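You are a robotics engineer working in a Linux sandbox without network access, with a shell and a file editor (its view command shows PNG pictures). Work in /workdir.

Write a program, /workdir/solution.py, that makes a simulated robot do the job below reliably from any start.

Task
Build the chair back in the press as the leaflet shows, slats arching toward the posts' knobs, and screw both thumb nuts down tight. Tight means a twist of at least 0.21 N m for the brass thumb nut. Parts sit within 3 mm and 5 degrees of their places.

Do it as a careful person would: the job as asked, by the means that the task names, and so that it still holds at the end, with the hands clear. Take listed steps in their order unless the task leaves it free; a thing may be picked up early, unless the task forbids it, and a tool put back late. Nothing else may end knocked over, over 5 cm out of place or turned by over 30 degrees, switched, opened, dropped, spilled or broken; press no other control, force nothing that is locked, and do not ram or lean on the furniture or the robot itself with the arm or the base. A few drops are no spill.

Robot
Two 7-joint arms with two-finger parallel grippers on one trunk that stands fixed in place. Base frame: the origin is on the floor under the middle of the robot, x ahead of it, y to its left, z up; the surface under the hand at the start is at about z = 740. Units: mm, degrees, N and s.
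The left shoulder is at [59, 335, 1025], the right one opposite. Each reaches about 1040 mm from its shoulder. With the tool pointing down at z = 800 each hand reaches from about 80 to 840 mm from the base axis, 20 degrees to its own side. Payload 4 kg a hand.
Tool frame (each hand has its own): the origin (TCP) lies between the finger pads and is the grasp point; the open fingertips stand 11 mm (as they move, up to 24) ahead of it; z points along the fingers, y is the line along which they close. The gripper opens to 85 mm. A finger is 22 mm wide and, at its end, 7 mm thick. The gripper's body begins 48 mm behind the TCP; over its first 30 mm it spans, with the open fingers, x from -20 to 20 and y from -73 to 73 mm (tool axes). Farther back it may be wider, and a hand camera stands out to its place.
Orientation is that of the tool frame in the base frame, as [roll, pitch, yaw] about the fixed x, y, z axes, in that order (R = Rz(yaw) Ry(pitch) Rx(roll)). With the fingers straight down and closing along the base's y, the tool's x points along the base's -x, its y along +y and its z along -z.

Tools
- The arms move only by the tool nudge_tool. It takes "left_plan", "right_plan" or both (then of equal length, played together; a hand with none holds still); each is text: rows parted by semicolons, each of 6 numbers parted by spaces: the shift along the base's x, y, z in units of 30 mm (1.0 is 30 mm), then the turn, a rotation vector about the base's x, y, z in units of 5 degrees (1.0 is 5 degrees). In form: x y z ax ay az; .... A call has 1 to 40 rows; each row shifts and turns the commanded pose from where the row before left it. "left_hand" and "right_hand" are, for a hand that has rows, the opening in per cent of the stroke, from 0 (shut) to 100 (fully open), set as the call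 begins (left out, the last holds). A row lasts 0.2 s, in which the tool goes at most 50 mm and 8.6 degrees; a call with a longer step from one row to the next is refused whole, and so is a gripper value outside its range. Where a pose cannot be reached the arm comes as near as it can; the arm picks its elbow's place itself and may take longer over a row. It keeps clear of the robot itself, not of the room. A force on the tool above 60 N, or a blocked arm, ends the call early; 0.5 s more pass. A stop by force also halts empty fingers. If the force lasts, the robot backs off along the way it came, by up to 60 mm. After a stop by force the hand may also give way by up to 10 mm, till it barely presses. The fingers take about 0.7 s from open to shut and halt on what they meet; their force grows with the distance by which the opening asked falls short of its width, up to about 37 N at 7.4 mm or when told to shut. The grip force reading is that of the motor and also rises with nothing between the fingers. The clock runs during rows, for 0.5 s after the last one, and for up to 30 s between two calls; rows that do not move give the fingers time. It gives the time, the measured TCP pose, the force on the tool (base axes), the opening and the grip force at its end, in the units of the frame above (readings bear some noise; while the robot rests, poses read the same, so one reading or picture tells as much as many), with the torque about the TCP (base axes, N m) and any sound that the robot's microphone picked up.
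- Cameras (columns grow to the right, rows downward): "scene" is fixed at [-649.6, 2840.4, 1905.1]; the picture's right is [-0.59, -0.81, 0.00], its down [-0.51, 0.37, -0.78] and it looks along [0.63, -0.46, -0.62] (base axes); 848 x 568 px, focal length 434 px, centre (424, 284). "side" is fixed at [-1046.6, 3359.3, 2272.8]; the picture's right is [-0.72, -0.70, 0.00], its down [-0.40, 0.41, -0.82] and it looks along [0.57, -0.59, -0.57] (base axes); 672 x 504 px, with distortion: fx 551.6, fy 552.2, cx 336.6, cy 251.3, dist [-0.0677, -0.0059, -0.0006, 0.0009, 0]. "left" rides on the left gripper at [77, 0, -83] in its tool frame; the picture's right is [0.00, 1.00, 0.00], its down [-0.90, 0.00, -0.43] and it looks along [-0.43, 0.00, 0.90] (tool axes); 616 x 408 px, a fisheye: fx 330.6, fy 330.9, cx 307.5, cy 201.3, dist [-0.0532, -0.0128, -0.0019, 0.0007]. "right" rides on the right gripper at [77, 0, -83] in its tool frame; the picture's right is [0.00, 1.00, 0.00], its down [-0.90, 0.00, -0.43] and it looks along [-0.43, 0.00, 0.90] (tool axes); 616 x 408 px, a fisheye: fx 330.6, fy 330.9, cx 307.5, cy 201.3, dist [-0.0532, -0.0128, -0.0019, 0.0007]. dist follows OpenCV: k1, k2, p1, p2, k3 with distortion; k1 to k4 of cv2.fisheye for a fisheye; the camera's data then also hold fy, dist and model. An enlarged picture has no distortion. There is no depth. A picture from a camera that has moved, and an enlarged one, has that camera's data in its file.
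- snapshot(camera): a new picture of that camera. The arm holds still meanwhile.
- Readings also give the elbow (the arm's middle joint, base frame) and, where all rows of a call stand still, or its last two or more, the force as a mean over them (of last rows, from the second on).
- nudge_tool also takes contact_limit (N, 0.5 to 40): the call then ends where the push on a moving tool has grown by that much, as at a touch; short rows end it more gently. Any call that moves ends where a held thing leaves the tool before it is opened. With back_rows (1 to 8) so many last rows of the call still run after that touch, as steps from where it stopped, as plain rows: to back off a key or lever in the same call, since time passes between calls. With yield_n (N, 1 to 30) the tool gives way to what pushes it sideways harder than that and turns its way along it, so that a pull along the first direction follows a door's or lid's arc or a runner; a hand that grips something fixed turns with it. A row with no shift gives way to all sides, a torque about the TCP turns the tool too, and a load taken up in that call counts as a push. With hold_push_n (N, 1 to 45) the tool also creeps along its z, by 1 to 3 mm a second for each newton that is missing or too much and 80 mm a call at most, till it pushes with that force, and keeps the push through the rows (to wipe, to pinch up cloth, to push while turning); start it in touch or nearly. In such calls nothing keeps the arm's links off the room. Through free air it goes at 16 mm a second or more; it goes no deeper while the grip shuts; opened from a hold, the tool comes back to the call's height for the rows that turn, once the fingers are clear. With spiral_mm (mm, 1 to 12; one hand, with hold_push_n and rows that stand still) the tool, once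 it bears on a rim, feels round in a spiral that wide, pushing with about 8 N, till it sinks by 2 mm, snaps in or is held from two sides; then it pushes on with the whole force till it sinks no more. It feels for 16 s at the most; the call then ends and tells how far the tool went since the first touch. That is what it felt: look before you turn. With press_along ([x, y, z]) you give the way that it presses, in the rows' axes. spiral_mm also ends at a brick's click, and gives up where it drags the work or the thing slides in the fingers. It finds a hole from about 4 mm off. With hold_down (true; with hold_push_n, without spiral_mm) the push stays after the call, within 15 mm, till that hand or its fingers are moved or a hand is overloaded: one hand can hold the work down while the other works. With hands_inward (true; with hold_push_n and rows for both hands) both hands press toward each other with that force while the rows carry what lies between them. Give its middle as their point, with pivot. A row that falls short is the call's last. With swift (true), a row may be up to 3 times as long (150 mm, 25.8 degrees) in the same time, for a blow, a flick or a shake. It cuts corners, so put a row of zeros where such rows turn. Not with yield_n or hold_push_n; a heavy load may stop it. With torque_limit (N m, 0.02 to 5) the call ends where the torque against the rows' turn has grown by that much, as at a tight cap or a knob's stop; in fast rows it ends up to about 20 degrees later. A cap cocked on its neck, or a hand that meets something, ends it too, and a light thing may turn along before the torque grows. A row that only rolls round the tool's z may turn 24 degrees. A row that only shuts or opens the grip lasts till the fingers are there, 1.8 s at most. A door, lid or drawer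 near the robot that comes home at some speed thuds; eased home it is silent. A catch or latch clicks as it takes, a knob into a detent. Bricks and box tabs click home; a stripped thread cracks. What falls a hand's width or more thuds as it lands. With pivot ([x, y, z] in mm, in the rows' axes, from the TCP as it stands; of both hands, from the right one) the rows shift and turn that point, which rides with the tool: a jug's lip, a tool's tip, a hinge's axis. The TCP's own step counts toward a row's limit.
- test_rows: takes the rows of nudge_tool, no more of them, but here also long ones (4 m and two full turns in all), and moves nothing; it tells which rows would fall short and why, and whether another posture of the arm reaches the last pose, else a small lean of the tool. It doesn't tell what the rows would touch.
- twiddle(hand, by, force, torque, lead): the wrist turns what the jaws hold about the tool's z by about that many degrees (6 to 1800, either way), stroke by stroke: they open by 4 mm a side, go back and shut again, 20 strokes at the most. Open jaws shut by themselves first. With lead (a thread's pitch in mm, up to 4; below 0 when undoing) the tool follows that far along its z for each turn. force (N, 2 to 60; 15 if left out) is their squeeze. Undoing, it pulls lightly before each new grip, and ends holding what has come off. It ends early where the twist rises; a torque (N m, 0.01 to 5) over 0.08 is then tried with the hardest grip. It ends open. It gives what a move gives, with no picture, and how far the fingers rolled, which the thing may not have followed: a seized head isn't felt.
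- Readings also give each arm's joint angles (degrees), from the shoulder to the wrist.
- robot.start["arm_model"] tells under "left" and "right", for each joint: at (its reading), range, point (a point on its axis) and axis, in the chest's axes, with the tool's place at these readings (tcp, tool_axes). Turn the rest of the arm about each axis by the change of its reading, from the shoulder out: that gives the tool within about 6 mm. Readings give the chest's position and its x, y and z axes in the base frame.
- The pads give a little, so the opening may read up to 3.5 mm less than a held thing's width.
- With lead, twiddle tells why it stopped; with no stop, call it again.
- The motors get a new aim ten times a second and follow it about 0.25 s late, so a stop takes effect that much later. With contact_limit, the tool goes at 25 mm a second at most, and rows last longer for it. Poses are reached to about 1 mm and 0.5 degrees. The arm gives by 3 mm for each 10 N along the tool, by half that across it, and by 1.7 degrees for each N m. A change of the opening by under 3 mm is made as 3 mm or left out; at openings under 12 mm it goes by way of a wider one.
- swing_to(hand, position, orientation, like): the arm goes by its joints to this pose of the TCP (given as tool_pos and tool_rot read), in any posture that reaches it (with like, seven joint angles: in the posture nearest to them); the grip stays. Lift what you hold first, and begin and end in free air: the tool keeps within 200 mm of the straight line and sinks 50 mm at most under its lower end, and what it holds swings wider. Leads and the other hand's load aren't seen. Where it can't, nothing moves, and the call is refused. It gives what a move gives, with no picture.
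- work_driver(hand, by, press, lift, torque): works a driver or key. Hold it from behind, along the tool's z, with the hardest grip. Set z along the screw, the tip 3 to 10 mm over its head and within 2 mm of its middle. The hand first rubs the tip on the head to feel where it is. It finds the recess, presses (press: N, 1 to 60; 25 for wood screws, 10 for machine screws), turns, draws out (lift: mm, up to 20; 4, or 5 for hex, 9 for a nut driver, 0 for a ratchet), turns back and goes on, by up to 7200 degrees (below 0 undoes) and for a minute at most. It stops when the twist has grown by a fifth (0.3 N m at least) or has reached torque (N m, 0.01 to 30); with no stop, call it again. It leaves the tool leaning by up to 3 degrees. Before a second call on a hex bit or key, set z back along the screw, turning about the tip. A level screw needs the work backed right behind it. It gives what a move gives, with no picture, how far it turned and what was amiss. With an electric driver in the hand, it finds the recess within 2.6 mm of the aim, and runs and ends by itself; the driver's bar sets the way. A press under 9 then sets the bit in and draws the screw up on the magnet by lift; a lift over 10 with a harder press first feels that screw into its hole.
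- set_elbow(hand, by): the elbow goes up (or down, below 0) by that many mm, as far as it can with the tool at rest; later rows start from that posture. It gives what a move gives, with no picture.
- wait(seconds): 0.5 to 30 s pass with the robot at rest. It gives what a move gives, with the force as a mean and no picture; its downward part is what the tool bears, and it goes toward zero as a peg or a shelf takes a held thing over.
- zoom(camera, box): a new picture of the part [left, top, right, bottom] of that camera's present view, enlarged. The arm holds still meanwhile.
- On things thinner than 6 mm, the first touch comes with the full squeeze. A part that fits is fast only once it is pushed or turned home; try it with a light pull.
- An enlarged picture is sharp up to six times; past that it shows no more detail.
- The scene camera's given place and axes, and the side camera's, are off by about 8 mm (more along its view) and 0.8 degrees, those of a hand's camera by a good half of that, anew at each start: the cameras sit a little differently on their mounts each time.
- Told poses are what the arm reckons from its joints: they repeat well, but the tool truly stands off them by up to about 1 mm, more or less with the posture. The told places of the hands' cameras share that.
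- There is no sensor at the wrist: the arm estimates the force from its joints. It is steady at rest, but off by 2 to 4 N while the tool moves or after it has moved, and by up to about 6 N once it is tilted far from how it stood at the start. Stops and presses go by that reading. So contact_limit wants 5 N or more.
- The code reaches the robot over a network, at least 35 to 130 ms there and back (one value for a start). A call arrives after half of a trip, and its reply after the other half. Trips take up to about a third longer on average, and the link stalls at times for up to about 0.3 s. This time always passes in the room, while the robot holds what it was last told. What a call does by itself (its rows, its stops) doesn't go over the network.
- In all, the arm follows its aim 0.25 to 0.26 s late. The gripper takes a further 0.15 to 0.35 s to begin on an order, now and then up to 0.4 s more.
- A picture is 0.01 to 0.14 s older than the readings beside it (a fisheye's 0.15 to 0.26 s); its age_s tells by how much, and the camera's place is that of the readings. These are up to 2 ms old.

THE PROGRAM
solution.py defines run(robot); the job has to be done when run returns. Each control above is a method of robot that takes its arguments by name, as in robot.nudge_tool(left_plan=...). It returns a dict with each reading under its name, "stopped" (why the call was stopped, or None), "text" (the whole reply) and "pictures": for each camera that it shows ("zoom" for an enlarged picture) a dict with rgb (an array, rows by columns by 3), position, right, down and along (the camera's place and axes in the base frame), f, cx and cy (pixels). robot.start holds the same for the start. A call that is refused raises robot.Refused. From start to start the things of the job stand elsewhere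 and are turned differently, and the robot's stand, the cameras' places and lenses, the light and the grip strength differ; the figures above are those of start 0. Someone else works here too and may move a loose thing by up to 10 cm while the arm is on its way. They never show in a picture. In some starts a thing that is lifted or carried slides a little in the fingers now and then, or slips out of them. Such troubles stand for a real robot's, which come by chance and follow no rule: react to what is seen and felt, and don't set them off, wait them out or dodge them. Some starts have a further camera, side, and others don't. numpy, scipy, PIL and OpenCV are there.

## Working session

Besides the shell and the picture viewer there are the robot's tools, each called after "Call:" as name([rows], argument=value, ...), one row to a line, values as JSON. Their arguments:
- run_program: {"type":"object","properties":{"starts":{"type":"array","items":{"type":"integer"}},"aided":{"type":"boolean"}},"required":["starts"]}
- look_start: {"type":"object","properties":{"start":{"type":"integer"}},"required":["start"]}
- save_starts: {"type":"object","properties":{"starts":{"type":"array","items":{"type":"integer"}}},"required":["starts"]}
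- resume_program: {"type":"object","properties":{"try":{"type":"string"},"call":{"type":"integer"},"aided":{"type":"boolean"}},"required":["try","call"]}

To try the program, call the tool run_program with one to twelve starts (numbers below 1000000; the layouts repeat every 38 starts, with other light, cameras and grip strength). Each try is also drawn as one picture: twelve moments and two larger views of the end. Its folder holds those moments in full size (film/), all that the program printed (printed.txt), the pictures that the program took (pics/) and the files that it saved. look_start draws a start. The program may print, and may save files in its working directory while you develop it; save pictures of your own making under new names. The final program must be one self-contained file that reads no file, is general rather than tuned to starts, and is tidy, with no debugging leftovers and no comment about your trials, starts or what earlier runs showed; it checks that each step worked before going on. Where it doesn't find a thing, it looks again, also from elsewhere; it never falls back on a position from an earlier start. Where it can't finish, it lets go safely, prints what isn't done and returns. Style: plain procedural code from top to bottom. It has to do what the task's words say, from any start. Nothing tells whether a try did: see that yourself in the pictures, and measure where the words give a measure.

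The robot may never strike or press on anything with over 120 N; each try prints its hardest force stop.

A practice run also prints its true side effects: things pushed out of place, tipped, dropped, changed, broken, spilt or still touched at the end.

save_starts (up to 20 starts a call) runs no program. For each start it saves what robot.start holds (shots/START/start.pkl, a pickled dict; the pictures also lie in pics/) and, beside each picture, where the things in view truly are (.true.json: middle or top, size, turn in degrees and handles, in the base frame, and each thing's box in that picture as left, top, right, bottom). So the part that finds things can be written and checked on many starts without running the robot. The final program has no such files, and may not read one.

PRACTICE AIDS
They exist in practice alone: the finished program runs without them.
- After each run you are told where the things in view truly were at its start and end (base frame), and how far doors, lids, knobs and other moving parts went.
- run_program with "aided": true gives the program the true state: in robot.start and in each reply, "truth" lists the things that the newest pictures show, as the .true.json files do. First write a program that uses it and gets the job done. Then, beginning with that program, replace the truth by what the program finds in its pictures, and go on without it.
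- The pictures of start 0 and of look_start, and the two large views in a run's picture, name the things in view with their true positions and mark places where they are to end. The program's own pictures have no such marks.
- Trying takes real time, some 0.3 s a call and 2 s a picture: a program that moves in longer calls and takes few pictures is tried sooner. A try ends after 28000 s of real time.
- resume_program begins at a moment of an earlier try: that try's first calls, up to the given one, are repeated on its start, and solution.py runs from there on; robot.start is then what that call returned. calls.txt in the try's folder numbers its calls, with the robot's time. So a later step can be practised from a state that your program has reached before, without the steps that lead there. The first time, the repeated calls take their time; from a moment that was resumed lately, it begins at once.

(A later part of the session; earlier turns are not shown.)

```bash
cd /workdir; ls; wc -l src/*.py; cat mk.py ed.py xr.py lg.sh; cat src/a_geom.py src/b_arm.py
```

```text
cal1.py
col.py
col2.py
det1.py
devlib.py
devtruth.py
dimfit.py
dry.py
dryall.sh
dv.py
e1.py
e2.py
e3.py
e4.py
e5.py
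e6.py
e7.py
e8.py
ed.py
exp.py
exp2.py
exp3.py
fing.py
fing2.py
fing3.py
fv.py
gaps.py
geo1.py
geo2.py
geo3.py
ik1.py
leaf.pkl
lf.py
lf2.py
lf3.py
lg.sh
mk.py
mm.py
mont.py
nutfit.py
ov.py
pics
presses.pkl
rf.py
runs
s1.py
shots
solution.py
src
src_bak1
src_v1
start0
stk.py
t1.py
t10.py
t11.py
t2.py
t3.py
t4.py
t5.py
t6.py
t7.py
t8.py
t9.py
tmp1.py
v
vis.py
why.py
why2.py
x1.py
x2.py
x3.py
xr.py
   135 src/a_geom.py
   361 src/b_arm.py
   174 src/c_fit.py
    86 src/d_look.py
   134 src/e_parts.py
   112 src/f_find.py
   174 src/g_plan.py
   260 src/h_survey.py
   328 src/i_carry.py
   111 src/j_screw.py
    56 src/k_run.py
    83 src/z_log.py
  2014 total
import sys,glob
src=''.join(open(f).read().rstrip()+'\n\n\n' for f in sorted(glob.glob('src/*.py'))+sys.argv[1:])
open('solution.py','w').write(src)
def sub(f,a,b):
    f='/workdir/src/'+f if not f.startswith('/') else f
    s=open(f).read(); assert s.count(a)==1,(f,a,s.count(a)); open(f,'w').write(s.replace(a,b))
def cut(f,start,end,new):
    f='/workdir/src/'+f if not f.startswith('/') else f
    s=open(f).read(); i=s.index(start); j=s.index(end,i+1) if end else len(s); open(f,'w').write(s[:i]+new+s[j:])
# ---- dev: resume from a saved state
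import glob
_find_press=find_press
def find_press():
    global STOP_AFTER
    s=NOW['robot'].start
    if s['clock']<1: return _find_press()
    best=None
    for f in sorted(glob.glob('/workdir/runs/*/state*.pkl'))[::-1]:
        st=pickle.load(open(f,'rb'))
        d=sum(np.abs(np.array(st['NOW'][h+'_joint angles'])-s[h+'_joint angles']).sum() for h in HANDS)+abs(st['NOW']['clock']-s['clock'])/10
        if best is None or d<best[0]-1e-6: best=(d,f,st)
    d,f,st=best
    log('resume',f,d); NCALL[0]=int(f.split('state')[-1][:-4])
    B=st['BUILT'] if isinstance(st['BUILT'],dict) else {n:k for k,n in enumerate(st['BUILT'])}
    THINGS.update(st['THINGS']); BUILT.update({n:STEPS[k] for n,k in B.items()}); RIDERS.clear(); RIDERS.update(st['RIDERS'])
    MOUNT_ERROR.update(st['MOUNT_ERROR']); AIM.update(st['AIM']); LENS.update(st['LENS'])
    LAST_SEEN.update(st.get('LAST_SEEN',{})); FALLEN.update(st.get('FALLEN',())); TURNING.update(st.get('TURNING',{}))
    for k,v in st['NOW'].items(): NOW.setdefault(k,v)
    STOP_AFTER=len(BUILT)+MORE
MORE=1
#!/bin/bash
# lg.sh run start from-pattern [calls]
f=runs/$(printf %03d $1)_start$2/log.txt
if [ -n "$4" ]; then sed -n "/$3/,\$p" $f; else sed -n "/$3/,\$p" $f | grep -vE '^   #|^ route . ?|^ search|^ go |^ take|^ put |^ sits .* True' | sed 's/ \[[0-9.]*s\]$//'; fi | cut -c1-${W:-200}
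import itertools
from collections import namedtuple

import cv2
import numpy as np
from scipy.ndimage import gaussian_filter1d
from scipy.spatial import ConvexHull
from scipy.spatial.distance import cdist
from scipy.spatial.transform import Rotation

# ---------------------------------------------------------------- poses (4x4, mm and degrees)

UP = np.array([0.0, 0.0, 1.0])


def frame(at=(0, 0, 0), turn=(0, 0, 0)):
    pose = np.eye(4)
    pose[:3, :3] = Rotation.from_rotvec(np.radians(turn)).as_matrix()
    pose[:3, 3] = at
    return pose


def shift(x=0.0, y=0.0, z=0.0):
    return frame((x, y, z))


def turn(x=0.0, y=0.0, z=0.0):
    return frame(turn=(x, y, z))


def inv(pose):
    return np.linalg.inv(pose)


def apply(pose, points):
    return np.asarray(points, float) @ pose[:3, :3].T + pose[:3, 3]


def nudged(pose, step):
    """The pose shifted by step[:3] and turned about its origin by step[3:], both in base axes."""
    out = turn(*step[3:]) @ pose
    out[:3, 3] = pose[:3, 3] + step[:3]
    return out


def gap(start, end):
    """The step that takes one pose to another."""
    spin = Rotation.from_matrix(end[:3, :3] @ start[:3, :3].T).as_rotvec(degrees=True)
    return np.r_[end[:3, 3] - start[:3, 3], spin]


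def size(vector):
    return float(np.linalg.norm(vector))


def unit(vectors):
    vectors = np.asarray(vectors, float)
    return vectors / np.maximum(np.linalg.norm(vectors, axis=-1, keepdims=True), 1e-9)


def yaw_of(pose):
    return float(np.degrees(np.arctan2(pose[1, 0], pose[0, 0])))


def tilt_of(pose):
    return float(np.degrees(np.arccos(np.clip(pose[2, 2], -1, 1))))


def aim(at, heading, pitch):
    """A tool pose whose fingers point `pitch` off straight down toward `heading`, camera on top."""
    return frame(at) @ turn(z=heading) @ turn(y=-pitch) @ turn(x=180)


# ---------------------------------------------------------------- shapes of the parts


def box(x0, x1, y0, y1, z0, z1):
    return np.array(list(itertools.product((x0, x1), (y0, y1), (z0, z1))), float)


def ring(radius, z, x=0.0, y=0.0, sides=24):
    angle = np.arange(sides) * 2 * np.pi / sides
    return np.c_[x + radius * np.cos(angle), y + radius * np.sin(angle), np.full(sides, z)]


def lathe(profile, x=0.0, y=0.0, sides=24):
    return np.vstack([ring(radius, z, x, y, sides) for radius, z in profile])


def rectangle(half_x, half_y, z, x=0.0, y=0.0):
    return np.array([[x + a * half_x, y + b * half_y, z] for a, b in ((1, 1), (-1, 1), (-1, -1), (1, -1))])


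def shape(solids, marks=(), spacing=2.0):
    """A part made of convex solids (point sets) and marks (closed lines, seen where they run counterclockwise).

    Its edges are kept as sample points, each with the edge's direction and the normals of the two
    faces that meet there."""
    planes, edges = [], []
    for points in solids:
        hull = ConvexHull(points)
        planes.append(np.unique(hull.equations.round(6), axis=0))
        for face, (corners, neighbours) in enumerate(zip(hull.simplices, hull.neighbors)):
            for k, other in enumerate(neighbours):
                one, two = hull.equations[face, :3], hull.equations[other, :3]
                if other > face and one @ two < 0.99995:
                    edges.append((points[corners[k - 1]], points[corners[k - 2]], one, two, one @ two < 0.88))
    for line in marks:
        normal = unit(np.cross(line[1] - line[0], line[2] - line[1]))
        edges += [(a, b, normal, normal, True) for a, b in zip(line, np.roll(line, 1, axis=0))]
    rows = []
    for a, b, one, two, sharp in edges:
        length = size(b - a)
        count = int(np.clip(round(length / spacing), 1, 12 + length / spacing / 3))
        rows += [np.r_[a + (b - a) * (k + 0.5) / count, (b - a) / length, one, two, sharp] for k in range(count)]
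    rows = np.array(rows)

    def solid_at(points):
        return np.any([(points @ each[:, :3].T + each[:, 3]).max(axis=1) < 0 for each in planes], axis=0)

    points, one, two = rows[:, :3], 0.3 * rows[:, 6:9], 0.3 * rows[:, 9:12]
    if len(solids) > 1:
        seam = (solid_at(points + one - two) | solid_at(points - one + two)) & ~solid_at(points + one + two)
        rows = rows[~(seam & (np.abs((one * two).sum(axis=1)) < 0.04))]
    return {"solids": solids, "planes": planes, "points": rows[:, :3], "along": rows[:, 3:6],
            "one": rows[:, 6:9], "two": rows[:, 9:12], "sharp": rows[:, 12] > 0}


def joined(things, radius=np.inf):
    """Several parts (shape, pose) as one, with only those edges that lie within a radius of its origin."""
    out = {key: np.vstack([part[key] @ pose[:3, :3].T for part, pose in things]) for key in ("along", "one", "two")}
    out["points"] = np.vstack([apply(pose, part["points"]) for part, pose in things])
    out["sharp"] = np.hstack([part["sharp"] for part, _ in things])
    out = {key: rows[np.linalg.norm(out["points"], axis=1) < radius] for key, rows in out.items()}
    return dict(out, planes=[planes @ inv(pose) for part, pose in things for planes in part["planes"]])
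# ---------------------------------------------------------------- the robot and its arms

HANDS = ("right", "left")
OTHER = {"left": "right", "right": "left"}
SIDE = {"left": 1, "right": -1}
UPPER_ARM, FOREARM, WRIST = 420.8, 314.4, 309.5
PARKED = {"left": np.array([-35.0, -20, 0, 95, 0, 80, 0]), "right": np.array([0.0, -25, 0, 90, 0, 85, 0])}
NOW = {}      # the robot and its latest readings
AIM = {}      # the pose that each tool was last told to take
NOTHING = np.zeros((0, 4))
LOAD = {"left": NOTHING, "right": NOTHING}      # balls round what a hand holds, in its frame
CHANCE = np.random.default_rng(0)


class Trouble(Exception):
    """A step did not work out."""


def call(control, **arguments):
    reply = getattr(NOW["robot"], control)(**arguments)
    NOW.update(reply)
    return reply


def tool(hand):
    pose = shift(*NOW[hand + "_tool_pos"])
    pose[:3, :3] = Rotation.from_euler("xyz", NOW[hand + "_tool_rot"], degrees=True).as_matrix()
    return pose


def joints(hand):
    return np.array(NOW[hand + "_joint angles"], float)


def opening(hand):
    return NOW[hand + "_gripper_width"]


def chain(hand, angles):
    """For each posture, a point on each joint's axis, the axes, and the tool's pose."""
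    model, angles = NOW["arm_model"][hand], np.atleast_2d(angles)
    spin = np.tile(np.array(NOW["chest axes"], float).T, (len(angles), 1, 1))
    place = np.tile(np.array(NOW["chest position"], float), (len(angles), 1))
    points, axes = np.zeros((2, len(angles), 7, 3))
    for k, (point, axis) in enumerate(zip(np.array(model["point"]), unit(model["axis"]))):
        points[:, k], axes[:, k] = spin @ point + place, spin @ axis
        spin = spin @ Rotation.from_rotvec(np.radians(angles[:, k:k + 1] - model["at"][k]) * axis).as_matrix()
        place = points[:, k] - spin @ point
    poses = np.tile(np.eye(4), (len(angles), 1, 1))
    poses[:, :3, :3] = spin @ Rotation.from_matrix(np.array(model["tool_axes"]).T).as_matrix()
    poses[:, :3, 3] = spin @ np.array(model["tcp"]) + place
    return points, axes, poses


def jacobian(points, axes, poses):
    """Tool speeds for each joint's speed: shifts in units of 300 mm, turns in radians."""
    return np.concatenate([np.cross(axes, poses[:, None, :3, 3] - points) / 300, axes], axis=2).transpose(0, 2, 1)


def settle(hand, angles, pose, rounds=3):
    """Bring the tool from nearby postures to the pose by the least change; also tells which got there."""
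    for _ in range(rounds):
        points, axes, poses = chain(hand, angles)
        error = np.c_[(pose[:3, 3] - poses[:, :3, 3]) / 300,
                      Rotation.from_matrix(pose[:3, :3] @ poses[:, :3, :3].transpose(0, 2, 1)).as_rotvec()]
        speeds = jacobian(points, axes, poses)
        back = speeds.transpose(0, 2, 1)
        angles = angles + np.degrees(back @ np.linalg.solve(speeds @ back + 1e-5 * np.eye(6), error[..., None]))[..., 0]
    return angles, np.linalg.norm(error, axis=1) < 0.004


def shoulder_of(hand):
    return np.array(NOW["arm_model"][hand]["point"][1]) @ NOW["chest axes"] + NOW["chest position"]


def stretch(hand, poses):
    """How far the wrist would be from the shoulder."""
    return np.linalg.norm(poses[..., :3, 3] - WRIST * poses[..., :3, 2] - shoulder_of(hand), axis=-1)


def postures(hand, pose):
    """Postures all round the elbow's circle that put the tool at the pose."""
    _, axes, rest = chain(hand, np.zeros(7))
    shoulder, wrist = shoulder_of(hand), pose[:3, 3] - WRIST * pose[:3, 2]
    span, line = size(wrist - shoulder), unit(wrist - shoulder)
    if not 250 < span < UPPER_ARM + FOREARM - 3:
        return np.zeros((0, 7))
    along = (UPPER_ARM ** 2 - FOREARM ** 2 + span ** 2) / (2 * span)
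    aside = unit(np.cross(line, UP))
    swivel = np.radians(np.arange(-96, 97, 12))[:, None]
    elbow = along * line + np.sqrt(UPPER_ARM ** 2 - along ** 2) * (
        np.cos(swivel) * np.cross(aside, line) + np.sin(swivel) * aside)
    upper, fore = unit(elbow), unit(wrist - shoulder - elbow)
    hinge = unit(np.cross(upper, fore))
    first = Rotation.from_matrix(np.stack([np.cross(hinge, upper), hinge, upper], axis=2))
    second = Rotation.from_matrix(np.stack([np.cross(hinge, fore), hinge, fore], axis=2))
    last = second.inv() * Rotation.from_matrix(pose[:3, :3] @ rest[0, :3, :3].T)
    bend = np.degrees(np.arccos((upper * fore).sum(axis=1)))
    ways = [[angles, angles * (1, -1, 1) + (180, 0, 180)]
            for angles in (part.as_euler("ZYZ", degrees=True) for part in (first, last))]
    angles = np.vstack([np.c_[a, bend, b] for a in ways[0] for b in ways[1]])
    angles, there = settle(hand, (angles * np.round(axes[0].sum(axis=1)) + 180) % 360 - 180, pose, 5)
    return angles[there & (slack(hand, angles) > 0)]


def limits(hand):
    """The ranges that the joints are kept in; the wrist is never bent backward."""
    low, high = np.array(NOW["arm_model"][hand]["range"]).T
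    return (np.maximum(low + 6, (-130, -32, -130, 0, -130, 2, -180)),
            np.minimum(high - 6, (130, 120, 130, 180, 130, 120, 180)))


def slack(hand, angles):
    """How many degrees the nearest joint is from where it should stop."""
    low, high = limits(hand)
    return np.minimum(angles - low, high - angles).min(axis=-1)


def strain(hand, angles):
    """A cost that grows near the joints' stops and where the arm is nimble in too few ways."""
    nimble = np.linalg.svd(jacobian(*chain(hand, angles)), compute_uv=False)[:, -1]
    return (np.maximum(0, 1 - slack(hand, angles) / 20) ** 2 * 3 + np.maximum(0, 1 - nimble / 0.3) ** 2 * 5)


def between(start, end, length, angle):
    """Poses from after the start to the end, no farther apart than the length and the angle."""
    step = gap(start, end)
    count = int(max(1, np.ceil(size(step[:3]) / length), np.ceil(size(step[3:]) / angle)))
    return [nudged(start, step * (k + 1) / count) for k in range(count)]


# ---------------------------------------------------------------- keeping clear of things


def fingertip(width):
    """How far the fingertips stand ahead of the grasp point."""
    return np.sqrt(57.5 ** 2 - (width / 2 - 5.7) ** 2) - 33.0


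def hand_balls(width):
    """Balls (x, y, z, radius) that cover the gripper and the wrist, in the tool's frame."""
    tip, half = fingertip(width), width / 2
    finger = [(x, half + 4, tip - z, 4) for x in (-7.5, 0, 7.5) for z in (3.5, 11, 19)]
    finger += [(x, half + out, tip - z, r) for x in (-5, 5) for out, z, r in ((7, 29, 7), (13, 42, 12), (22, 52, 13))]
    finger += [(0, 30 + half / 2, -58, 17), (0, 50 + half / 5, -75, 17), (0, 18, -68, 22)]
    finger += [(-42, 10, -92, 18), (-42, 10, -110, 18), (55, 22, -152, 30)]
    body = [(0, 0, -110, 44), (80, 0, -98, 27)]
    body += [(0, 0, z, 52) for z in (-170, -215, -260)]
    return np.array(finger + [(x, -y, z, r) for x, y, z, r in finger] + body)


def carried(poses, balls):
    return np.einsum("nij,kj->nki", poses[:, :3, :3], balls[:, :3]) + poses[:, None, :3, 3]


def arm_balls(hand, angles, width, load):
    """The centres, for each posture, and the radii of balls that cover an arm with its load."""
    points, _, poses = chain(hand, angles)
    share = np.linspace(0, 1, 7)[None, 1:, None]
    links = [points[:, a, None] + share * (points[:, b, None] - points[:, a, None]) for a, b in ((1, 3), (3, 5))]
    balls = np.vstack([hand_balls(width), load])
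    radii = np.r_[62, 62, 62, 62, 66, 82, 62, 58, 58, 58, 58, 66, balls[:, 3]]
    return np.concatenate(links + [carried(poses, balls)], axis=1), radii


def room_for(centres, radii, blocks):
    """For each set of balls, the least distance to any of the blocks (pose, half sizes)."""
    least = np.full(len(centres), 60.0)
    low, high = centres.min(axis=0) - radii[:, None] - 60, centres.max(axis=0) + radii[:, None] + 60
    for pose, half in blocks:
        extent = np.abs(pose[:3, :3]) @ half
        near = ((high > pose[:3, 3] - extent) & (low < pose[:3, 3] + extent)).all(axis=1)
        if near.any():
            out = np.abs((centres[:, near] - pose[:3, 3]) @ pose[:3, :3]) - half
            distance = np.linalg.norm(np.maximum(out, 0), axis=2) + np.minimum(out.max(axis=2), 0)
            least = np.minimum(least, (distance - radii[near]).min(axis=1))
    return least


def apart(hand, angles, width, load, others):
    """For each posture, the least distance to the other arm in any of its postures."""
    centres, radii = arm_balls(hand, angles, width, load)
    big = (radii > 16) | (np.arange(len(radii)) >= len(radii) - len(load))
    least = np.full(len(centres), 200.0)
    for posture in others:
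        theirs, their_radii = arm_balls(OTHER[hand], posture, opening(OTHER[hand]), LOAD[OTHER[hand]])
        distance = (cdist(centres[:, big].reshape(-1, 3), theirs[0]) - their_radii).min(axis=1)
        least = np.minimum(least, (distance.reshape(len(centres), -1) - radii[big]).min(axis=1) - 55)
    return least


def room(hand, angles, width, load, blocks, others=None):
    """For each posture, the least distance to the blocks, to the arm's own upper part and to the other arm.

    The other arm is taken as it stands, unless postures are given for it."""
    centres, radii = arm_balls(hand, angles, width, load)
    big = np.flatnonzero((radii > 16) | (np.arange(len(radii)) >= len(radii) - len(load)))[10:]
    own = np.linalg.norm(centres[:, big, None] - centres[:, None, :4], axis=3) - radii[big, None]
    return np.min([room_for(centres, radii, blocks), own.min(axis=(1, 2)) - 55,
                   apart(hand, angles, width, load, [joints(OTHER[hand])] if others is None else others)], axis=0)


def tracks_along(hand, angles, path, width, blocks):
    """For those postures from which the tool can follow the path: how the joints would go, and the strain."""
    tracks, cost = angles[:, None], np.zeros(len(angles))
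    for pose in [path[0]] + [pose for a, b in zip(path, path[1:]) for pose in between(a, b, 35, 8)]:
        if len(tracks):
            angles, there = settle(hand, tracks[:, -1], pose)
            keep = there & (slack(hand, angles) > 0) & (room(hand, angles, width, NOTHING, blocks, [PARKED[OTHER[hand]]]) > 0)
            cost = np.maximum(cost, strain(hand, angles))[keep]
            tracks = np.concatenate([tracks, angles[:, None]], axis=1)[keep]
    return tracks, cost


def can_follow(hand, path, width, blocks):
    return len(tracks_along(hand, joints(hand)[None], [tool(hand)] + path, width, blocks)[0]) > 0


def best_track(hand, path, width, blocks):
    """The cost of the best way for the joints to take the tool along a path, and their postures on it."""
    tracks, cost = tracks_along(hand, postures(hand, path[0]), path, width, blocks)
    if not len(tracks):
        return np.inf, None
    first = tracks[:, 0]
    centres, radii = arm_balls(hand, first, width, NOTHING)
    cost = cost + np.maximum(0, 1 - room_for(centres[:, :12], radii[:12], blocks) / 60) ** 2 * 2
    cost = cost + np.abs(first - joints(hand)).max(axis=1) / 120 + ((first[:, 0::2] / 130) ** 2).sum(axis=1) / 2
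    return cost.min(), tracks[np.argmin(cost)]


def effort(start, end):
    """How long and how wide a swing between postures is."""
    change = np.abs(np.asarray(end) - start)
    return change.max(axis=-1) + 0.4 * change[..., :4].sum(axis=-1)


def free_share(starts, targets, free):
    """For each swing between postures, the share of it that can be gone through free postures."""
    counts = np.ceil(np.abs(targets - starts).max(axis=1) / 1.6).clip(1)
    done, going = np.zeros(len(starts)), np.ones(len(starts), bool)
    while going.any():
        shares = np.minimum(1, (done[going, None] + np.arange(1, 13)) / counts[going, None])
        angles = starts[going, None] + shares[..., None] * (targets - starts)[going, None]
        steps = free(angles.reshape(-1, 7)).reshape(-1, 12).cumprod(axis=1).sum(axis=1)
        done[going] += steps
        going[going] = (steps == 12) & (done < counts)[going]
    return np.minimum(1, done / counts)


def shortened(way, free):
    """The cost and the postures of the shortest way that goes through some of a way's postures."""
    first, second = np.triu_indices(len(way), 1)
    clear = (second == first + 1) | (free_share(way[first], way[second], free) == 1)
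    best = [(0.0, [])] + [(np.inf, [])] * (len(way) - 1)
    for a, b in zip(first[clear], second[clear]):
        best[b] = min(best[b], (best[a][0] + effort(way[a], way[b]) + 20, best[a][1] + [b]))
    return best[-1][0], list(way[best[-1][1]])


def route(hand, goal, blocks, straight):
    """Postures through which the arm can swing to the goal without touching anything, or None.

    Trees of free swings are grown from both ends until they meet."""
    ends, width = np.array([joints(hand), goal]), opening(hand)
    tight = room(hand, ends, width, LOAD[hand], blocks) - 2

    def free(angles):
        wanted = (tight + 1.5 * np.abs(angles[:, None] - ends).max(axis=2)).min(axis=1)
        return (room(hand, angles, width, LOAD[hand], blocks) >= np.minimum(22, wanted)) & (chain(hand, angles)[2][:, 2, 2] < 0)

    def grow(tree, targets):
        tips = np.array([branch[-1] for branch in tree])
        nearest = effort(tips[:, None], targets).argmin(axis=0)
        shares = free_share(tips[nearest], targets, free)
        stops = tips[nearest] + (np.where(shares < 1, 0.7 * shares, 1)[:, None] * (targets - tips[nearest]))
        new = [tree[k] + [stop] for k, stop in zip(nearest, stops)]
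        tree += [branch for branch in new if effort(*branch[-2:]) > 8]
        return new, shares == 1

    if straight and free_share(ends[:1], ends[1:], free)[0] == 1:
        return [goal]
    line, trees = np.linspace(*ends, 5), [[[end]] for end in ends]
    raised = [settle(hand, angles[None], shift(x=-back, z=up) @ pose, 5)[0][0]
              for angles, pose in zip(line, chain(hand, line)[2]) for up, back in ((70, 0), (140, 40), (220, 100), (60, 120))]
    for count in range(30):
        near = np.vstack([raised, line, (line + PARKED[hand]) / 2])
        targets = np.clip(CHANCE.normal(near, min(45, 4 * (count - straight) ** 2 + 1)), *limits(hand))
        mine = grow(trees[count % 2], targets)[0]
        theirs, met = grow(trees[1 - count % 2], np.array([branch[-1] for branch in mine]))
        ways = [np.array(a + b[-2::-1])[::1 - count % 2 * 2] for a, b, there in zip(mine, theirs, met) if there]
        if ways:
            ways = sorted(ways, key=lambda way: effort(way[:-1], way[1:]).sum())[:4]
            return min((shortened(way, free) for way in ways), key=lambda result: result[0])[1]
    return None


# ---------------------------------------------------------------- moving


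def swing(hand, goal):
    """Go by the joints, in pieces short enough for the tool to keep near a straight line; tells if it got there."""
    start = joints(hand)
    track = chain(hand, np.linspace(start, goal, 21))[2]
    places = track[:, :3, 3]
    if (np.linalg.norm(places - np.linspace(places[0], places[-1], 21), axis=1).max() > 150
            or places[:, 2].min() < places[[0, -1], 2].min() - 35):
        return swing(hand, (start + goal) / 2) and swing(hand, goal)
    try:
        call("swing_to", hand=hand, position=places[-1].tolist(), like=goal.tolist(),
             orientation=Rotation.from_matrix(track[-1, :3, :3]).as_euler("xyz", degrees=True).tolist())
    except NOW["robot"].Refused:
        return False
    AIM[hand] = tool(hand) if NOW["stopped"] else track[-1]
    if NOW["stopped"]:
        raise Trouble(NOW["stopped"])
    return np.abs(joints(hand) - goal).max() < 12


def travel(hand, goal, blocks):
    """Swing to a posture; tells whether a way there was found."""
    for attempt in range(5):
        if np.abs(goal - joints(hand)).max() < 0.5:
            return True
        stops = route(hand, goal, blocks, attempt == 0)
        if stops is None:
            break
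        if all(swing(hand, stop) for stop in stops):
            return not move(hand, [], rest=1)
    return False


def move(hand, poses, speed=150, width=None, rest=0, **options):
    """Take the tool along straight lines through the poses; tells whether it was stopped on the way."""
    steps = [AIM[hand]]
    for pose in poses:
        steps += between(steps[-1], pose, speed * 0.2, 8.5)
    steps += steps[-1:] * rest
    if width is not None:
        options[hand + "_hand"] = float(np.clip(width / 0.85, 0, 100))
    for first in range(0, len(steps) - 1, 40):
        piece = steps[first:first + 41]
        rows = [gap(a, b) / (30, 30, 30, 5, 5, 5) for a, b in zip(piece, piece[1:])]
        call("nudge_tool", **{hand + "_plan": ";".join(" ".join(f"{v:.5f}" for v in row) for row in rows)}, **options)
        AIM[hand] = piece[-1]
        if NOW["stopped"]:
            AIM[hand] = tool(hand)
            return True
    return False


def grip(hand, width):
    move(hand, [], width=width, rest=1)


def move_exactly(hand, pose, span):
    """Take the tool to a pose, and make up for what it falls short by at the far end of a span."""
    move(hand, [pose], 80, rest=1)
    for _ in range(2):
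        short = gap(tool(hand), pose)
        if size(short[:3]) + np.radians(size(short[3:])) * span > 0.7:
            move(hand, [nudged(AIM[hand], 0.8 * short)], rest=1)
```

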